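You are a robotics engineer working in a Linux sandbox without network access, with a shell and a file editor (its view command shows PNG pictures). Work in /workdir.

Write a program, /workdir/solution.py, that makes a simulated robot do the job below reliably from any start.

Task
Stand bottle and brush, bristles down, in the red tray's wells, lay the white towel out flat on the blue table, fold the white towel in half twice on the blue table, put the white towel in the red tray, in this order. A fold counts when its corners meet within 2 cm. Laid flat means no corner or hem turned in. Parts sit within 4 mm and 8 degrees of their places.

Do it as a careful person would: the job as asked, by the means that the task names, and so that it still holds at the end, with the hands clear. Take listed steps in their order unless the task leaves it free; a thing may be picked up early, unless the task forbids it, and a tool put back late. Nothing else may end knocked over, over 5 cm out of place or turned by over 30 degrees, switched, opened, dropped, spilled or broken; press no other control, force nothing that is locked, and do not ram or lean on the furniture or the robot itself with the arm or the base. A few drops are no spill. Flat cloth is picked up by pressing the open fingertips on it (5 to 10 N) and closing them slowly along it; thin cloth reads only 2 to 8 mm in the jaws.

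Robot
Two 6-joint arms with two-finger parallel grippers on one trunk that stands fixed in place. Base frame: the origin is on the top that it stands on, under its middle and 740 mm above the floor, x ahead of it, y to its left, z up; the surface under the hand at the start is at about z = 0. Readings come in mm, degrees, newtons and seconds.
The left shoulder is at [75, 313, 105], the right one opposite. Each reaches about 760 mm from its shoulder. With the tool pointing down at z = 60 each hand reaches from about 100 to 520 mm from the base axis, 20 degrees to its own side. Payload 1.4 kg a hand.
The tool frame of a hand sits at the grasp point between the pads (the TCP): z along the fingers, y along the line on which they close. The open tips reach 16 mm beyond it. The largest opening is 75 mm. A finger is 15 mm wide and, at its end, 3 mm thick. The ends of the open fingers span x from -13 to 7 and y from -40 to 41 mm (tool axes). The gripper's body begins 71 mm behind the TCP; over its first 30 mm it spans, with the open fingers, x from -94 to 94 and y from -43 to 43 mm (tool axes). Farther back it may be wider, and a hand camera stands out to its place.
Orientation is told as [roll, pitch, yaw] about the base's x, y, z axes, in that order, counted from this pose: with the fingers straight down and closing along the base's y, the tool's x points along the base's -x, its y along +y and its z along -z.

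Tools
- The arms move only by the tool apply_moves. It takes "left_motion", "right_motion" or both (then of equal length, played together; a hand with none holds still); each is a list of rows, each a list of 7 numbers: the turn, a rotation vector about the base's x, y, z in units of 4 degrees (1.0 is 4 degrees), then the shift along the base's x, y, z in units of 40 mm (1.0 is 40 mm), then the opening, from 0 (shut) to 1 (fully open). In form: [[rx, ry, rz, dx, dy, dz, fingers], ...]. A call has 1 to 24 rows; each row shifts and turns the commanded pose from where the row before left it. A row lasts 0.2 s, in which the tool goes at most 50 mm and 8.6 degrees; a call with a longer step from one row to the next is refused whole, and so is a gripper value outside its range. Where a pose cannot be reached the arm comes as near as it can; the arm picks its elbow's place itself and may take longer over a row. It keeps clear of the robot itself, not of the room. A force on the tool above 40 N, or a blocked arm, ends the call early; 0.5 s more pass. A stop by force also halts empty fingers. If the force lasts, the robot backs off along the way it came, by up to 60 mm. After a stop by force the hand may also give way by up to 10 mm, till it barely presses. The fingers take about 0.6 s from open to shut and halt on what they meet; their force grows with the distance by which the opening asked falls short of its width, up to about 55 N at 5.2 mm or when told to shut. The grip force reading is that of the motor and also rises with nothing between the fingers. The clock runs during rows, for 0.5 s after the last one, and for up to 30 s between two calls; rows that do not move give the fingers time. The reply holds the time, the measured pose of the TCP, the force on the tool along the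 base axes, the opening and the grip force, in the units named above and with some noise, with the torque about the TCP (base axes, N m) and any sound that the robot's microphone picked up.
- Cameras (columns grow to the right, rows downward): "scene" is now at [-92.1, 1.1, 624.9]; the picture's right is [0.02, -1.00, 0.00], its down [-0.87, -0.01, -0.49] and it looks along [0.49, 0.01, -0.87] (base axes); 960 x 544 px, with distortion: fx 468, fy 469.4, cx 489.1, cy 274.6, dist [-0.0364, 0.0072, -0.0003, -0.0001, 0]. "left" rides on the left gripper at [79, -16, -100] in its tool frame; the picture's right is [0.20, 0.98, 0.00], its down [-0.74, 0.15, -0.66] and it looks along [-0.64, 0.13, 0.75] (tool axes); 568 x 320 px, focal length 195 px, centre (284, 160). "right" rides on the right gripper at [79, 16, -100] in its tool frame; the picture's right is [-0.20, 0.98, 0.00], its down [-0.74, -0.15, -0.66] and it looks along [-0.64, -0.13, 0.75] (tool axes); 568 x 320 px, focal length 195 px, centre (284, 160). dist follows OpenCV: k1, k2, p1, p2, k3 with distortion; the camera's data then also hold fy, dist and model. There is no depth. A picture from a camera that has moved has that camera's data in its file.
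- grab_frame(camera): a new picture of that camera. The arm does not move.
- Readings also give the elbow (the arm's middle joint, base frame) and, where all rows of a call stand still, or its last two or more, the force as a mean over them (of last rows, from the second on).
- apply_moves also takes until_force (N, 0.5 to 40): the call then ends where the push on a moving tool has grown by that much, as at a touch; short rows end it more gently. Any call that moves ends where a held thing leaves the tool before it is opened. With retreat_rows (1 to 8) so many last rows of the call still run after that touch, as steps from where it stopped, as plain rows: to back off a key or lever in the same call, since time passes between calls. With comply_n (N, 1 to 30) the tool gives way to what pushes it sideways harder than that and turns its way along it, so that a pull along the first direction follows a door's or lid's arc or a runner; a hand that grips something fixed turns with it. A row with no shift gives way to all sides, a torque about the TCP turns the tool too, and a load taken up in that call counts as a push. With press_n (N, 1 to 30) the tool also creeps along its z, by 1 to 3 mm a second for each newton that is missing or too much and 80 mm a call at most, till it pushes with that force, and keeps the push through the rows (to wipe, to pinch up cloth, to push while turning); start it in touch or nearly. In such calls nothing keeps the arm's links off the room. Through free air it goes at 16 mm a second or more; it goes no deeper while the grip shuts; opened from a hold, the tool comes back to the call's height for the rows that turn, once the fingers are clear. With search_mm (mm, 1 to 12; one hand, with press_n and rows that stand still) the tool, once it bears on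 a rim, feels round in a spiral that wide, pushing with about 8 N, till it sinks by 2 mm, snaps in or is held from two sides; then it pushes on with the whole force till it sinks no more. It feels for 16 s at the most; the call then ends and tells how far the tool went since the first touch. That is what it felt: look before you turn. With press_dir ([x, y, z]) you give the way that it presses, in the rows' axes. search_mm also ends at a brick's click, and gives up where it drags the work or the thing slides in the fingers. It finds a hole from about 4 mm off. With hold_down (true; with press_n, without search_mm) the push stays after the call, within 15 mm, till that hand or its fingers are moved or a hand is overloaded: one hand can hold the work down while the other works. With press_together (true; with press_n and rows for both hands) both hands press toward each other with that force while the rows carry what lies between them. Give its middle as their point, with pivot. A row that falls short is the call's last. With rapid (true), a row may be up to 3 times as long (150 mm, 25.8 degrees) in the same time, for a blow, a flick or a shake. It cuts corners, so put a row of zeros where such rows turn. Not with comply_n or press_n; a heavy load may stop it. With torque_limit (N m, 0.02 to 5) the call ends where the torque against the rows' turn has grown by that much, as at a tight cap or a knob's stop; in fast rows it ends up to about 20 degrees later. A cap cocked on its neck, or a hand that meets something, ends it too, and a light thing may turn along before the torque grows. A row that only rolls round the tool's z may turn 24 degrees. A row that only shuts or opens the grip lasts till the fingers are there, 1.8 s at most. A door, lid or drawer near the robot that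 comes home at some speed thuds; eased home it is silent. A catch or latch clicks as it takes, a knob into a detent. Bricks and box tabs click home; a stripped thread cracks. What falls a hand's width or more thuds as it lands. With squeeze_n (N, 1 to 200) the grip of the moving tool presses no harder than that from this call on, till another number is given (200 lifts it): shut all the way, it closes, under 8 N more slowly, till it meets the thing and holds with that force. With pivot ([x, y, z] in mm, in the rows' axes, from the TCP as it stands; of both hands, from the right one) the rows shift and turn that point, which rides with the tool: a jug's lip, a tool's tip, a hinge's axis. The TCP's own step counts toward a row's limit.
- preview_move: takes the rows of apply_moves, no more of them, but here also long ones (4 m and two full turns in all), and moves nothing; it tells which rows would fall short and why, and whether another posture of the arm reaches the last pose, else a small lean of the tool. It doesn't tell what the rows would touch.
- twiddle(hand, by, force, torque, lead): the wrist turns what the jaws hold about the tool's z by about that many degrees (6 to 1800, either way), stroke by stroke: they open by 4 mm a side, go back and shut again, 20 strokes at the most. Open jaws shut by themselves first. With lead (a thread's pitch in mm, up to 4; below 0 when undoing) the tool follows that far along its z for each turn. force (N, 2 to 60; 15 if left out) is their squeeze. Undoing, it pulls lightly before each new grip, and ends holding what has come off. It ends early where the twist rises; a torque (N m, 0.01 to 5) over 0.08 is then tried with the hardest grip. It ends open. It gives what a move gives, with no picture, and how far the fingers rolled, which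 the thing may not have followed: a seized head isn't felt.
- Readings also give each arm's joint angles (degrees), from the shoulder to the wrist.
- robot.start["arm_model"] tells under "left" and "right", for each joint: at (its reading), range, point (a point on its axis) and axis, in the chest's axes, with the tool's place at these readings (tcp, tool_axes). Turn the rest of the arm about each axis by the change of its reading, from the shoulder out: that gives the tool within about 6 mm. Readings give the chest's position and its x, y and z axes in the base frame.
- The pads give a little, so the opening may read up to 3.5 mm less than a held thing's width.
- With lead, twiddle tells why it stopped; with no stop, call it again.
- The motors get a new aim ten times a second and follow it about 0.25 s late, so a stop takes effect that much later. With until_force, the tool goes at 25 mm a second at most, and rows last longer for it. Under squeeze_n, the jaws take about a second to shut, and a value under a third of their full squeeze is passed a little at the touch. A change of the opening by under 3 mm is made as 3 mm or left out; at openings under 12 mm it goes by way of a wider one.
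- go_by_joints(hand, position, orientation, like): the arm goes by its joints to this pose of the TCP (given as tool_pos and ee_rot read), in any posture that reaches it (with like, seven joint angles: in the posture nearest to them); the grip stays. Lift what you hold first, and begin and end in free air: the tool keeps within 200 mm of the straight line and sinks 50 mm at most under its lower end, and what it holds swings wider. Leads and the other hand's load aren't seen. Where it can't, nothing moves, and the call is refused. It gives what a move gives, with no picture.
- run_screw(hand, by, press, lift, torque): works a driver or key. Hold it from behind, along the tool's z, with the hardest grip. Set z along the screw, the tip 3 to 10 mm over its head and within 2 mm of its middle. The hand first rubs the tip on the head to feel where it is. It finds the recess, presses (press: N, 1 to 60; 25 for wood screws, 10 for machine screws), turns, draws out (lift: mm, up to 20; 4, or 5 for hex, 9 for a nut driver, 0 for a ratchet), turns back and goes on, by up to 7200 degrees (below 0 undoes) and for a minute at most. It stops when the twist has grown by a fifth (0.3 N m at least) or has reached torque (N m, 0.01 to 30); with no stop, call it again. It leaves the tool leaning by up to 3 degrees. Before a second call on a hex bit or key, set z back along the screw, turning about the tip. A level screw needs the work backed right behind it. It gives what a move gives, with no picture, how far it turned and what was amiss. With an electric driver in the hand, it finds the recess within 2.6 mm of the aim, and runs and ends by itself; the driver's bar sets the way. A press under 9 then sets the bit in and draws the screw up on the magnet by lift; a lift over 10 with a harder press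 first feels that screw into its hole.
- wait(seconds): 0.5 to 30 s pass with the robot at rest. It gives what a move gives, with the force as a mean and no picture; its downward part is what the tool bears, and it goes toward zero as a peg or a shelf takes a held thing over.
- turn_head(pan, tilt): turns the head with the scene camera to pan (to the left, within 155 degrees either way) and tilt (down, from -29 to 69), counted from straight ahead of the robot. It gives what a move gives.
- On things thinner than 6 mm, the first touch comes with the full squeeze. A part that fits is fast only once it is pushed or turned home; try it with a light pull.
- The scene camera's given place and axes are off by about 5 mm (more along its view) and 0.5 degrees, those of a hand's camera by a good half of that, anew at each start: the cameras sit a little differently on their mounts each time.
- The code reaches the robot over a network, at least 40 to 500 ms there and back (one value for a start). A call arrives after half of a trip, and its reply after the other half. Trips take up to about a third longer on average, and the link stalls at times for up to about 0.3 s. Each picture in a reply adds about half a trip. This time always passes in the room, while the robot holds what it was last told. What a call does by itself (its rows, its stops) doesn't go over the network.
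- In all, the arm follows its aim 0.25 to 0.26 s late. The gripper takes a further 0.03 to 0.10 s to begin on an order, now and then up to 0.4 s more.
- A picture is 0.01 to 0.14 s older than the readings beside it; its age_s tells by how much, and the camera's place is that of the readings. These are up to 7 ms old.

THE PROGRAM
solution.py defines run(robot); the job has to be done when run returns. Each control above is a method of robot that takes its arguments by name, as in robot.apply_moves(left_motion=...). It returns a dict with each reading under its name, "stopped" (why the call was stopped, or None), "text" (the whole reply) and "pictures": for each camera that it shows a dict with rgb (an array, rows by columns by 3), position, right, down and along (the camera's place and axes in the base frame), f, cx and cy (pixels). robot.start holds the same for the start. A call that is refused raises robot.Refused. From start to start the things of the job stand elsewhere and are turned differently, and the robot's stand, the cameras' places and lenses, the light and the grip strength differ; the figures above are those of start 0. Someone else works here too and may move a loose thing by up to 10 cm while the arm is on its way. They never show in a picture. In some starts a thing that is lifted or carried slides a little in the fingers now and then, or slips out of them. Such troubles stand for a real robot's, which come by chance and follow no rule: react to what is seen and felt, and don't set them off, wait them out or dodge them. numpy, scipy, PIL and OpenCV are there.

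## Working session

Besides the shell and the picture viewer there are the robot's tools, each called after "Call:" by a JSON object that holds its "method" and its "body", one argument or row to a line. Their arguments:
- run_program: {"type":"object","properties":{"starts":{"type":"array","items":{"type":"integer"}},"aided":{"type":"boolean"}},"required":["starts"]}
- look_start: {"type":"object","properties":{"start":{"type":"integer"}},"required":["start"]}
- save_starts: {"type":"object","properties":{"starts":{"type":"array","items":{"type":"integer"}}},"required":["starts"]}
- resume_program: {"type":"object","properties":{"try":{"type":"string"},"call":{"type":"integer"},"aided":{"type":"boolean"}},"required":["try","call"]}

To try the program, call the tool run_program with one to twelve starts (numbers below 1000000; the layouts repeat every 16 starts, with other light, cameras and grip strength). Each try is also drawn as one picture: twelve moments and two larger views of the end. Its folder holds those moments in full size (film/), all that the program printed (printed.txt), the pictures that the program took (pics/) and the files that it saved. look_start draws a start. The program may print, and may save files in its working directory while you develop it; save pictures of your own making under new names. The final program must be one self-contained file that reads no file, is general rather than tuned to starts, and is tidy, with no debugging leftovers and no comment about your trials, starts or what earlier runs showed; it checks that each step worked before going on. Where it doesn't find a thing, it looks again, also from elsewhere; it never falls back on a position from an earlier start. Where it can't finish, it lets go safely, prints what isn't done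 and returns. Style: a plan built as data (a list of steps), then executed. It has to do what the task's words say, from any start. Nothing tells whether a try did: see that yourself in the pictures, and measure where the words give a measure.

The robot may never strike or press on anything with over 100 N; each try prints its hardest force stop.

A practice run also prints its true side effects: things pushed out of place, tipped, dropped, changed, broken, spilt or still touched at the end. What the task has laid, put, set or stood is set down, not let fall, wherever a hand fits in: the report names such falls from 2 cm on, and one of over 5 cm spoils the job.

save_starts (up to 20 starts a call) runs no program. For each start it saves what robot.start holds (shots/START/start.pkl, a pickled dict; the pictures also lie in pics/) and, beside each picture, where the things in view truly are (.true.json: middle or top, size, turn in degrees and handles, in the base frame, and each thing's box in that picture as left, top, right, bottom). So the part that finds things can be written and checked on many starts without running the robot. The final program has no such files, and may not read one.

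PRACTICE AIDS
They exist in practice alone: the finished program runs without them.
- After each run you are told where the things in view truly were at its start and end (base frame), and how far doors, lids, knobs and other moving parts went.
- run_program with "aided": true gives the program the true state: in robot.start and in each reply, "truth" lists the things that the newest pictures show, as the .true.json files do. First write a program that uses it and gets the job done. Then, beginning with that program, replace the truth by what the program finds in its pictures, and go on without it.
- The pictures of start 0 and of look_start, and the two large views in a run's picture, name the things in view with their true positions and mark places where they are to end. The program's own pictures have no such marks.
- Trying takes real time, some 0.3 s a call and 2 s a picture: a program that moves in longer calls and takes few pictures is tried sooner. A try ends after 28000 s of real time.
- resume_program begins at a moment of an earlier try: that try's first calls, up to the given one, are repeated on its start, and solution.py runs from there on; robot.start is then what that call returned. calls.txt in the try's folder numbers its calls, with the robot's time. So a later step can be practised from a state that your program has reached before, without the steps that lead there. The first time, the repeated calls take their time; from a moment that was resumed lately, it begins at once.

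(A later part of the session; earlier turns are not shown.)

```bash
cd /workdir && wc -l src/*.py && cat src/a_geom.py src/b_rig.py src/c_view.py
```

```text
  130 src/a_geom.py
  130 src/b_rig.py
   68 src/c_view.py
  118 src/d_shapes.py
   76 src/e_find.py
   50 src/f_cell.py
  233 src/g_parts.py
  149 src/h_towel.py
  418 src/i_cloth.py
   70 src/z_plan.py
 1442 total
from collections import namedtuple
from contextlib import suppress

import cv2
import numpy as np
from scipy.optimize import least_squares
from scipy.spatial.transform import Rotation

# All lengths are in mm and all angles in degrees, in the robot's base frame.

HANDS = ("left", "right")
UP = np.array([0.0, 0.0, 1.0])
FINGERS_DOWN = np.diag([-1.0, 1.0, -1.0])
FULL_OPENING = 75.0
BETWEEN_TIPS = np.array([-3.0, 0.0, 16.0])
ARM_FOOT = {"left": np.array([60.0, 300.0, 0.0]), "right": np.array([60.0, -300.0, 0.0])}


class Trouble(Exception):
    """A step did not go as it should."""


# ---------------------------------------------------------------- geometry

def at_height(p, z):
    return np.array([p[0], p[1], z], float)


def span(v):
    """Level length of a vector."""
    return float(np.hypot(v[0], v[1]))


def level(v):
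    """Level unit vector along v."""
    return at_height(v, 0) / max(span(v), 1e-9)


def left_of(v):
    return np.array([-v[1], v[0], 0.0])


def bearing(v):
    return float(np.degrees(np.arctan2(v[1], v[0])))


def heading(angle):
    return np.array([np.cos(np.radians(angle)), np.sin(np.radians(angle)), 0.0])


def wrapped(angle, period=360.0):
    return (angle + period / 2) % period - period / 2


def turn(vector):
    return Rotation.from_rotvec(vector, degrees=True).as_matrix()


def turn_between(start, end):
    return Rotation.from_matrix(end @ start.T).as_rotvec(degrees=True)


def facing(yaw):
    """Fingers straight down, the hand's camera looking along the bearing yaw."""
    return turn(UP * yaw) @ FINGERS_DOWN


def yaw_of(rotation):
    return bearing(rotation[:, 1]) - 90


def pointing(rotation, direction, angle):
    """The same tool, leaned so that its fingers point toward a level direction."""
    return turn(-left_of(level(direction)) * angle) @ rotation


def aligning(start, end):
    """The smallest rotation that takes one unit vector to another."""
    axis = np.cross(start, end)
    return turn(axis / max(np.linalg.norm(axis), 1e-9) * np.degrees(np.arccos(np.clip(start @ end, -1, 1))))


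def joint_angles(hand, position, rotation):
    """The six joint angles for a tool pose, or None where the arm is too short."""
    upper, fore = 264.0, 252.3
    tool_x, tool_z = rotation[:, 0], rotation[:, 2]
    knuckle = position - 44.7 * tool_x - 166.0 * tool_z - ARM_FOOT[hand]
    out = level(knuckle)
    pitch = np.arctan2(tool_z @ out, tool_z[2]) % (2 * np.pi)
    wrist = span(knuckle) - 20.0 - 74.1 * np.sin(pitch), knuckle[2] - 105.0 - 74.1 * np.cos(pitch)
    stretch = np.hypot(*wrist)
    if not 60.0 < stretch < 498.0:
        return None
    shoulder = np.arctan2(*wrist) - np.arccos((stretch**2 + upper**2 - fore**2) / (2 * stretch * upper))
    elbow = np.arccos((stretch**2 - upper**2 - fore**2) / (2 * upper * fore)) + np.radians(13.77)
    hinge = np.sin(pitch) * UP - np.cos(pitch) * out
    roll = np.arctan2(np.cross(hinge, tool_x) @ tool_z, -hinge @ tool_x)
    swing = np.arccos(np.clip(-tool_z @ left_of(out), -1, 1))
    return np.degrees([-np.arctan2(out[1], out[0]), shoulder, elbow, pitch - shoulder - elbow, swing, roll])


def reaches(hand, position, rotation):
    angles = joint_angles(hand, position, rotation)
    return angles is not None and bool(np.all(angles > [-140, -80, 5, -82, 10, -114])
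                                       and np.all(angles < [165, 110, 168, 82, 170, 114]))


def leaned(hand, position, rotation, direction=None):
    """The rotation with the least lean (away from the arm's foot, unless told) that reaches, or None."""
    direction = position - ARM_FOOT[hand] if direction is None else direction
    options = (pointing(rotation, direction, angle) for angle in range(80))
    return next((option for option in options if reaches(hand, position, option)), None)


def sag(rotation):
    """How much lower than it reads a hand hangs that has to lean this far to reach out."""
    return 0.44 * np.degrees(np.arccos(np.clip(-rotation[2, 2], -1, 1)))


def within_reach(hand, position, rotation):
    """A rotation near the wanted one with which the hand gets to a position."""
    outward = position - ARM_FOOT[hand]
    easing = turn_between(rotation, pointing(facing(bearing(outward)), outward, 25))
    for share in np.linspace(0, 1, 11):
        found = leaned(hand, position, turn(share * easing) @ rotation)
        if found is not None:
            return found
    raise Trouble(f"the {hand} hand cannot reach {np.round(position)}")



# ---------------------------------------------------------------- the robot

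class Rig:
    """The robot, moved from where its readings say that it is."""

    def __init__(self, robot):
        self.robot = robot
        self.now = robot.start
        self.gap = {hand: self.opening(hand) if self.opening(hand) > 12 else 0.0 for hand in HANDS}

    def position(self, hand):
        return np.array(self.now[hand + "_tool_pos"], float)

    def rotation(self, hand):
        return Rotation.from_euler("xyz", self.now[hand + "_ee_rot"], degrees=True).as_matrix() @ FINGERS_DOWN

    def opening(self, hand):
        return float(self.now[hand + "_opening"])

    def cut_short(self):
        return bool(self.now["stopped"]) or any("out of reach" in key for key in self.now)

    def play(self, steps, **options):
        """Run rows given per hand as (turn, shift, opening); False if they ended early."""
        rows = {hand + "_motion": [[*map(float, np.r_[np.divide(spin, 4), np.divide(shift, 40)]),
                                    float(np.clip(gap / FULL_OPENING, 0, 1))] for spin, shift, gap in own]
                for hand, own in steps.items()}
        for hand, own in steps.items():
            self.gap[hand] = own[-1][2]
        for first in range(0, len(next(iter(rows.values()))), 24):
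            self.now = self.robot.apply_moves(**{key: own[first:first + 24] for key, own in rows.items()}, **options)
            if self.cut_short():
                return False
        return True

    def move(self, paths, pace=35.0, gap=None, **options):
        """Take one or both hands through lists of (position, rotation), leaning where the reach needs it."""
        last = {hand: (self.position(hand), self.rotation(hand)) for hand in paths}
        sent = dict(last)
        steps = {hand: [] for hand in paths}
        for goals in zip(*paths.values()):
            legs = {hand: (np.asarray(p, float) - last[hand][0], turn_between(last[hand][1], r))
                    for hand, (p, r) in zip(paths, goals)}
            count = max(int(np.ceil(max(np.linalg.norm(shift) / pace, np.linalg.norm(spin) / 7.0, 1e-6)))
                        for shift, spin in legs.values())
            for _ in range(count):
                rows = {}
                for hand, (shift, spin) in legs.items():
                    p, r = last[hand] = last[hand][0] + shift / count, turn(spin / count) @ last[hand][1]
                    r = within_reach(hand, p, r)
                    rows[hand] = turn_between(sent[hand][1], r), p - sent[hand][0]
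                    sent[hand] = p, r
                parts = max(int(np.linalg.norm(spin) / 8.2) + 1 for spin, _ in rows.values())
                for hand, (spin, shift) in rows.items():
                    steps[hand] += [(spin / parts, shift / parts, self.gap[hand] if gap is None else gap)] * parts
        return self.play(steps, **options)

    def go(self, hand, position, rotation=None, **options):
        return self.move({hand: [(position, self.rotation(hand) if rotation is None else rotation)]}, **options)

    def shift(self, hands, *steps, **options):
        """Take the hands through the same steps one after the other."""
        return self.move({hand: [(self.position(hand) + way, self.rotation(hand)) for way in np.cumsum(steps, 0)]
                          for hand in hands}, **options)

    def travel(self, goals, height=185.0, gap=None):
        """Rise, swing round the arms' feet clear of all that stands, and come down at (position, rotation)."""
        paths = {}
        for hand, (position, rotation) in goals.items():
            ends = [(self.position(hand), self.rotation(hand)), (np.asarray(position, float), rotation)]
            polar = np.array([[span(p - ARM_FOOT[hand]), bearing(p - ARM_FOOT[hand]),
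                               wrapped(yaw_of(r) - bearing(p - ARM_FOOT[hand])), max(p[2], height)] for p, r in ends])
            paths[hand] = [(at_height(ends[0][0], polar[0, 3]), ends[0][1])]
            for share in np.arange(1, 6) / 5:
                radius, angle, roll, z = polar[0] + share * (polar[1] - polar[0])
                tilt = sum(weight * turn_between(facing(yaw_of(r)), r) @ facing(yaw_of(r))
                           for weight, (_, r) in zip((1 - share, share), ends))
                paths[hand].append((ARM_FOOT[hand] + radius * heading(angle) + z * UP, facing(angle + roll) @ turn(tilt)))
            paths[hand].append(ends[1])
        if not self.move(paths, pace=45, gap=gap):
            raise Trouble("an arm was stopped on its way")

    def nudge(self, shifts, pace=20.0, **options):
        """Shift the hands' commands as they are, without turning the tools."""
        count = int(max(np.linalg.norm(shift) for shift in shifts.values()) / pace) + 1
        return self.play({hand: [(0 * UP, np.divide(shift, count), self.gap[hand])] * count
                          for hand, shift in shifts.items()}, **options)

    def settle(self, goals, within=1.5):
        """Take up what the soft joints trail behind their goals."""
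        for _ in range(4):
            misses = {hand: goal - self.position(hand) for hand, goal in goals.items()}
            misses = {hand: miss for hand, miss in misses.items() if np.linalg.norm(miss) > within}
            if not misses:
                break
            self.nudge(misses)

    def fingertips(self, hand):
        return self.position(hand) + self.rotation(hand) @ BETWEEN_TIPS

    def fingers(self, hands, gap, rows=1, **options):
        return self.play({hand: [(0 * UP, 0 * UP, self.gap[hand] + (gap - self.gap[hand]) * (row + 1) / rows)
                                 for row in range(rows)] for hand in hands}, **options)

    def press(self, hands, force, rows=7, **options):
        self.play({hand: [(0 * UP, 0 * UP, self.gap[hand])] * rows for hand in hands},
                  press_n=force, press_dir=[0, 0, -1], **options)

    def lift_off(self, hands, rise=6.0):
        """Rise out of a press until the tools really move."""
        goals = {hand: self.position(hand)[2] + rise for hand in hands}
        for _ in range(6):
            low = {hand: UP * (goal - self.position(hand)[2] + 6) for hand, goal in goals.items()
                   if self.position(hand)[2] < goal - 1}
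            if not low:
                break
            self.nudge(low)

    def withdraw(self, hands):
        """Open the fingers where they are and rise; an arm that is at a joint's end rises by its joints."""
        for hand in hands:
            self.fingers([hand], 50, rows=2, squeeze_n=200)
            goal = self.position(hand) + 70 * UP
            if not self.go(hand, goal, pace=20) and self.position(hand)[2] < goal[2] - 35:
                rotation = within_reach(hand, goal + 50 * UP, facing(bearing(goal - ARM_FOOT[hand]))) @ FINGERS_DOWN
                with suppress(self.robot.Refused):
                    self.now = self.robot.go_by_joints(
                        hand=hand, position=(goal + 50 * UP).tolist(),
                        orientation=Rotation.from_matrix(rotation).as_euler("xyz", degrees=True).tolist())
# ---------------------------------------------------------------- pictures

class View:
    """A picture with its camera's place, its colours taken relative to the blue table's."""

    def __init__(self, picture, shift=0.0):
        self.rgb = cv2.GaussianBlur(np.asarray(picture["rgb"], np.float32), (0, 0), 0.6)
        self.origin = np.array(picture["position"], float) + shift
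        self.axes = np.array([picture["right"], picture["down"], picture["along"]], float)
        self.focal = np.array([picture["f"], picture.get("fy", picture["f"])], float)
        self.centre = np.array([picture["cx"], picture["cy"]], float) - 0.5
        self.distortion = np.array(picture.get("dist", np.zeros(5)), float)

        logs = np.log(self.rgb + 4)
        smooth = cv2.blur(logs, (7, 7)).reshape(-1, 3)
        smooth = smooth[(smooth[:, 1] > 3.6) & (smooth[:, 2] - smooth[:, 1] > -0.1)]
        blueness = smooth[:, 2] - smooth[:, 0]
        table = smooth[blueness > max(np.percentile(blueness, 95) - 0.15, 0.1)] if len(smooth) else smooth
        logs -= np.median(table, 0) if len(table) > 500 else np.float32([4.62, 4.79, 4.92])
        self.red, self.light, self.blue = logs[..., 0] - logs[..., 1], logs[..., 1], logs[..., 2] - logs[..., 1]
        self.colour = np.dstack([self.red, self.blue, 0.4 * self.light])

    def mask(self, kind):
        red, blue, light = self.red, self.blue, self.light
        if kind == "table":
            found = (abs(red - blue) < 0.2) & (abs(red + blue) < 0.25) & (light > -0.9)
        elif kind == "white":
            found = (red - blue > 0.18) & (red - blue < 0.62) & (red > 0) & (red < 0.33) & (light > -0.35)
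        elif kind == "red":
            found = (red > 0.6) & (red + blue > 0.25)
        elif kind == "green":
            found = (red < -0.15) & (blue < -0.3)
        else:
            found = (red > 0.25) & (blue < -0.35) & (red + blue < 0.25)
        return found.astype(np.float32)

    def project(self, points):
        local = (np.asarray(points, float) - self.origin) @ self.axes.T
        depth = np.maximum(local[..., 2], 1.0)
        x, y = local[..., 0] / depth, local[..., 1] / depth
        k1, k2, p1, p2, k3 = self.distortion
        r2 = np.minimum(x * x + y * y, 3.0)
        gain = 1 + r2 * (k1 + r2 * (k2 + r2 * k3))
        bent = [x * gain + 2 * p1 * x * y + p2 * (r2 + 2 * x * x), y * gain + 2 * p2 * x * y + p1 * (r2 + 2 * y * y)]
        return np.stack(bent, -1) * self.focal + self.centre

    def on_plane(self, pixels, z):
        flat = (np.asarray(pixels, float) - self.centre) / self.focal
        straight = cv2.undistortPoints(flat.reshape(-1, 1, 2), np.eye(3), self.distortion).reshape(flat.shape)
        rays = straight @ self.axes[:2] + self.axes[2]
        return self.origin + rays * (z - self.origin[2]) / np.minimum(rays[..., 2:], -1e-3)

    def shows(self, pixels, margin):
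        return np.all((pixels > margin) & (pixels < np.array(self.rgb.shape[1::-1]) - margin), -1)


def sample(image, pixels):
    """Interpolated values of an image at a two-dimensional array of pixels; zero outside it."""
    pixels = np.clip(pixels, -1e4, 1e4).astype(np.float32)
    return cv2.remap(image, pixels[..., 0], pixels[..., 1], cv2.INTER_LINEAR)


def grid(low, high, step, z):
    """Points of a level grid, x along the rows and y along the columns."""
    x, y = np.meshgrid(np.arange(low[0], high[0], step), np.arange(low[1], high[1], step))
    return np.dstack([x, y, np.full(x.shape, float(z))])
```

```bash
cd /workdir && cat src/d_shapes.py src/e_find.py src/f_cell.py
```

```text
# ---------------------------------------------------------------- shapes of the hard things

def ring(radius, z, centre=(0, 0), count=24):
    return np.array([radius * heading(angle) + at_height(centre, z) for angle in np.arange(count) * 360 / count])


def rectangle(half_x, half_y, z, centre=(0, 0)):
    return np.array([[1, 1, 0], [-1, 1, 0], [-1, -1, 0], [1, -1, 0]]) * [half_x, half_y, 0] + at_height(centre, z)


def along_loop(points, pixels, spacing):
    """Evenly spaced points on a closed line, and the line's normals in the picture."""
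    sides = np.roll(pixels, -1, 0) - pixels
    lengths = np.clip(np.linalg.norm(sides, axis=1), 1e-6, 1000)
    ends = np.cumsum(lengths)
    marks = np.arange(spacing / 2, ends[-1], spacing)
    side = np.searchsorted(ends, marks)
    rest = ((ends[side] - marks) / lengths[side])[:, None]
    return (points[side] * rest + np.roll(points, -1, 0)[side] * (1 - rest),
            sides[side][:, ::-1] * [1, -1] / lengths[side, None])


class Solid:
    """A thing made of convex pieces, known by its outline."""

    def __init__(self, *pieces):
        self.pieces = [np.vstack(piece) for piece in pieces]

    def edges(self, view, position, rotation):
        hulls = []
        for piece in self.pieces:
            points = piece @ rotation.T + position
            pixels = view.project(points).astype(np.float32)
            order = cv2.convexHull(pixels, returnPoints=False)[:, 0]
            hulls.append((points[order], pixels[order]))
        hulls.sort(key=lambda hull: np.linalg.norm(hull[0].mean(0) - view.origin))
        edges = []
        for rank, hull in enumerate(hulls):
            points, normals = along_loop(*hull, 2.0)
            free = [all(cv2.pointPolygonTest(nearer, tuple(pixel), False) < 0 for _, nearer in hulls[:rank])
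                    for pixel in view.project(points) + 0.7 * normals]
            edges.append((points[free], normals[free]))
        return tuple(map(np.vstack, zip(*edges)))

    @staticmethod
    def contrast(view, strips):
        colour = sample(view.colour, strips)
        step = np.roll(colour, 2, 1) + np.roll(colour, 3, 1) - np.roll(colour, -2, 1) - np.roll(colour, -3, 1)
        return np.linalg.norm(step, axis=2) / 2 * (np.roll(colour[..., 0], 3, 1) < 0.85)


class Ridges:
    """A red thing known by the bright tops of its walls."""

    def __init__(self, *loops):
        self.loops = loops

    def edges(self, view, position, rotation):
        loops = [loop @ rotation.T + position for loop in self.loops]
        loops = [along_loop(loop, loop[:, :2], 3.0) for loop in loops]
        points, across = map(np.vstack, zip(*loops))
        lengthwise = view.project(points + np.c_[-across[:, 1], across[:, 0], 0 * across[:, 0]]) - view.project(points)
        return points, lengthwise[:, ::-1] * [1, -1] / np.maximum(np.linalg.norm(lengthwise, axis=1), 1e-6)[:, None]

    @staticmethod
    def contrast(view, strips):
        red = sample(view.rgb[..., 0], strips)
        sides = np.maximum(np.roll(red, 5, 1), np.roll(red, -5, 1)) + (np.roll(red, 5, 1) + np.roll(red, -5, 1)) / 2
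        return 2 * np.maximum(red - sides / 2, 0) / (red + 10) * (sample(view.red, strips) > 0.5)


BOTTLE = Solid([ring(19, 0), ring(19, 74), ring(8.5, 93)], [ring(10.5, 94), ring(10.5, 108)],
               [ring(3.5, 108), ring(1.8, 124)])
BRUSH = Solid([rectangle(15, 11, 0), rectangle(15, 11, 20)], [rectangle(17, 13, 20), rectangle(17, 13, 32)],
              [ring(7.5, 32), ring(7.5, 62)], [ring(7.5, 62), ring(10.7, 96), ring(7.8, 106)])
FINGER = np.array([[7.7, 0, 10.4], [7.7, 2, 10.4], [-7.3, 0, 10.4], [4.7, 0, -45.6], [4.7, 17, -45.6], [-54.3, 0, -45.6]])
ROUND_WELL, SQUARE_WELL = np.array([-44.8, 131.0, 4.0]), np.array([44.9, 131.0, 4.0])
TRAY = Ridges(np.vstack([ring(11.6, 35, corner)[np.arange(6 * i, 6 * i + 7) % 24]
                         for i, corner in enumerate(rectangle(86.6, 151.6, 0))]),
              np.array([[-95, 98.6, 32.6], [95, 98.6, 32.6]]),
              ring(21.9, 29.6, ROUND_WELL), rectangle(19.1, 15.1, 23.8, SQUARE_WELL))


def fit_shape(view, shape, position, rotation, pivot, slack, widths=(8, 6, 4, 3, 2, 1.5, 1.5)):
    """Move a shape onto its edges in a picture.

    slack is how far it is expected to be turned about the pivot (degrees) and shifted (mm), per base axis.
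    Returns its position, its rotation and the share of its edges that the picture confirms.
    """
    offsets = np.arange(-2 * widths[0] - 3, 2 * widths[0] + 3.1, 0.5)
    change, confirmed = np.zeros(6), 0.0
    for width in widths:
        spin = turn(change[:3])
        points, normals = shape.edges(view, spin @ (position - pivot) + pivot + change[3:], spin @ rotation)
        seen = view.shows(view.project(points), 6)
        points, normals = points[seen], normals[seen]
        if len(points) < 12:
            return position, rotation, 0.0
        pixels = view.project(points)
        contrast = shape.contrast(view, pixels[:, None] + offsets[:, None] * normals[:, None])
        belief = (np.minimum(contrast, 0.3 + 0.3 * contrast) ** 3 * np.exp(-0.5 * (offsets / width) ** 2)
                  * (abs(offsets) < 2 * widths[0]))
        belief *= abs(offsets - offsets[belief.argmax(1), None]) < 1.6
        found = belief @ offsets / (belief.sum(1) + 1e-12)
        weight = np.clip(contrast[np.arange(len(points)), belief.argmax(1)] / 0.25, 0, 1) ** 2
        moves = [np.cross(np.radians(axis), points - pivot - change[3:]) for axis in np.eye(3)] + list(np.eye(3))
        effect = np.array([np.sum((view.project(points + move) - pixels) * normals, 1) for move in moves]).T
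        step = np.zeros(6)
        for _ in range(6):
            trust = weight / (1 + ((found - effect @ step) / (0.3 * width)) ** 2) / (1 + 0.25 * width ** 2)
            step = np.linalg.solve(effect.T @ (effect * trust[:, None]) + np.diag(1 / np.square(slack)),
                                   effect.T @ (trust * found) - change / np.square(slack))
        change += step
        confirmed = float(np.mean(weight * np.exp(-(found - effect @ step) ** 2)))
    spin = turn(change[:3])
    return spin @ (position - pivot) + pivot + change[3:], spin @ rotation, confirmed


# ---------------------------------------------------------------- finding things

Part = namedtuple("Part", "name shape colour colour_heights yaws grip_height grip_width height well rim")
PARTS = {"bottle": Part("bottle", BOTTLE, "green", (12, 35, 55, 75), (0,), 66, 37, 124, ROUND_WELL, 29.6),
         "brush": Part("brush", BRUSH, "wood", (26, 42, 58), (0, 45, 90, 135), 90, 19.6, 106, SQUARE_WELL, 23.8)}


def blobs(mask, smallest):
    """The connected patches of a mask, the largest first."""
    _, labels, stats, _ = cv2.connectedComponentsWithStats(mask.astype(np.uint8))
    return [labels == i + 1 for i in np.argsort(-stats[1:, 4]) if stats[i + 1, 4] >= smallest]


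def camera_offset(view, position, rotation, opening):
    """How far a hand's camera is from its given place (tool axes), judged by where it sees the fingers."""
    fingers = Solid(*([(FINGER + [0, opening / 2, 0]) * [1, side, 1]] for side in (1, -1)))
    seen, _, confirmed = fit_shape(view, fingers, position, rotation, position, [0.01] * 3 + [3] * 3)
    return rotation.T @ (position - seen) if confirmed > 0.2 else np.zeros(3)


def find_table(view):
    """The blue table's corners with the least and with the greatest x and y."""
    points = grid((0, -900), (900, 900), 2.0, 0)
    patches = blobs(cv2.medianBlur(sample(view.mask("table"), view.project(points)), 5) > 0.5, 20000)
    if not patches:
        return None
    top = patches[0]
    far = np.percentile([points[0, row, 0].max() for row in top if row.any()], 60)
    sides = np.percentile([points[column, 0, 1][[0, -1]] for column in top.T if column.any()], [15, 85], axis=0)
    return np.array([[0.0, sides[0, 0]], [far, sides[1, 1]]])


def table_area(view, table, margin):
    """The part of a picture that has the blue table behind it, by its colour or by its known place."""
    pixels = grid((0, 0), view.red.shape[::-1], 1, 0)[..., :2]
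    area = over_table(view.on_plane(pixels, 0), table, margin).astype(np.uint8)
    patches = blobs(cv2.medianBlur(view.mask("table") * (view.red < view.blue + 0.12), 5), 2500)
    if patches:
        cv2.fillConvexPoly(area, cv2.convexHull(np.argwhere(np.any(patches, 0))[:, ::-1].astype(np.int32)), 1)
    return cv2.erode(area, np.ones((3, 3)))


def over_table(points, table, margin):
    return np.all((points[..., :2] > table[0] + margin) & (points[..., :2] < table[1] - margin), -1)


def find_tray(view):
    """The tray's place and its turn about the upright, from the scene camera."""
    fits = []
    for patch in blobs(view.mask("red"), 1500)[:1]:
        outline = view.on_plane(np.argwhere(patch)[::3, ::-1], 22)[:, :2]
        middle, sides, angle = cv2.minAreaRect(outline.astype(np.float32))
        middle = at_height(middle, 0)
        for yaw in angle + 90 * (sides[0] > sides[1]) + np.array([0, 180]):
            fits.append(fit_shape(view, TRAY, middle, turn(UP * yaw), middle, [0.3, 0.3, 3, 12, 12, 1],
                                  (10, 8, 6, 4, 3, 2, 1.5, 1.5)))
    if not fits or max(fit[2] for fit in fits) < 0.4:
        return None
    position, rotation, _ = max(fits, key=lambda fit: fit[2])
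    return at_height(position, 0), turn(UP * bearing(rotation[:, 0]))


def find_part(view, part, table, tilt_slack):
    """Foot and rotation of the bottle or the brush where it stands on the table."""
    mask = view.mask(part.colour) * table_area(view, table, 5 + 15 * tilt_slack)
    fits = []
    for patch in blobs(cv2.morphologyEx(mask.astype(np.uint8), cv2.MORPH_OPEN, np.ones((4, 4))), 16)[:3]:
        for z in part.colour_heights:
            spot = view.on_plane(np.argwhere(patch).mean(0)[::-1], z)
            for yaw in part.yaws:
                fits.append(fit_shape(view, part.shape, at_height(spot, 0), turn(UP * yaw), at_height(spot, 90),
                                      [tilt_slack, tilt_slack, 25, 15, 15, 2]))
    fits = [fit for fit in fits if fit[2] > 0.45 and over_table(fit[0], table, 0)]
    return max(fits, key=lambda fit: fit[2]) if fits else None


# ---------------------------------------------------------------- the workplace

class Cell:
    """The robot with its cameras, and what it has last seen of the table and the tray."""

    def __init__(self, robot):
        self.robot, self.rig = robot, Rig(robot)
        self.camera_offsets = {hand: camera_offset(View(robot.start["pictures"][hand]), self.rig.position(hand),
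                                                   self.rig.rotation(hand), self.rig.opening(hand)) for hand in HANDS}
        self.table = self.tray = None
        self.head = None
        self.towel_was = None
        self.tray_shift = np.zeros(3)

    def look(self, camera):
        picture = self.robot.grab_frame(camera=camera)["pictures"][camera]
        return View(picture, self.rig.rotation(camera) @ self.camera_offsets[camera] if camera in HANDS else 0.0)

    def park(self, hands=HANDS):
        """Swing the arms out to the sides, where they hide nothing."""
        goals = {hand: (ARM_FOOT[hand] + radius * heading(angle) + 190 * UP, facing(angle))
                 for hand, radius, angle in (("left", 350, 92), ("right", 460, -94)) if hand in hands}
        goals = {hand: goal for hand, goal in goals.items() if span(goal[0] - self.rig.position(hand)) > 30}
        if goals:
            self.rig.travel(goals)

    def survey(self, finder, name, park=True):
        """What finder makes of the scene camera's picture; the head turns elsewhere while it finds nothing."""
        if park:
            self.park()
        for head in ((0, 55), (25, 45), (-25, 45), (0, 66)):
            if head != self.head:
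                self.robot.turn_head(pan=head[0], tilt=head[1])
                self.head = head
            view = self.look("scene")
            if self.table is None:
                self.table = find_table(view)
            self.tray = find_tray(view) or self.tray
            found = finder(view) if self.table is not None and self.tray else None
            if found is not None:
                return found
        raise Trouble(f"the {name} is not to be seen")

    def in_tray(self, point):
        return self.tray[0] + self.tray[1] @ point

    def from_tray(self, points):
        return (points - self.tray[0]) @ self.tray[1]
```

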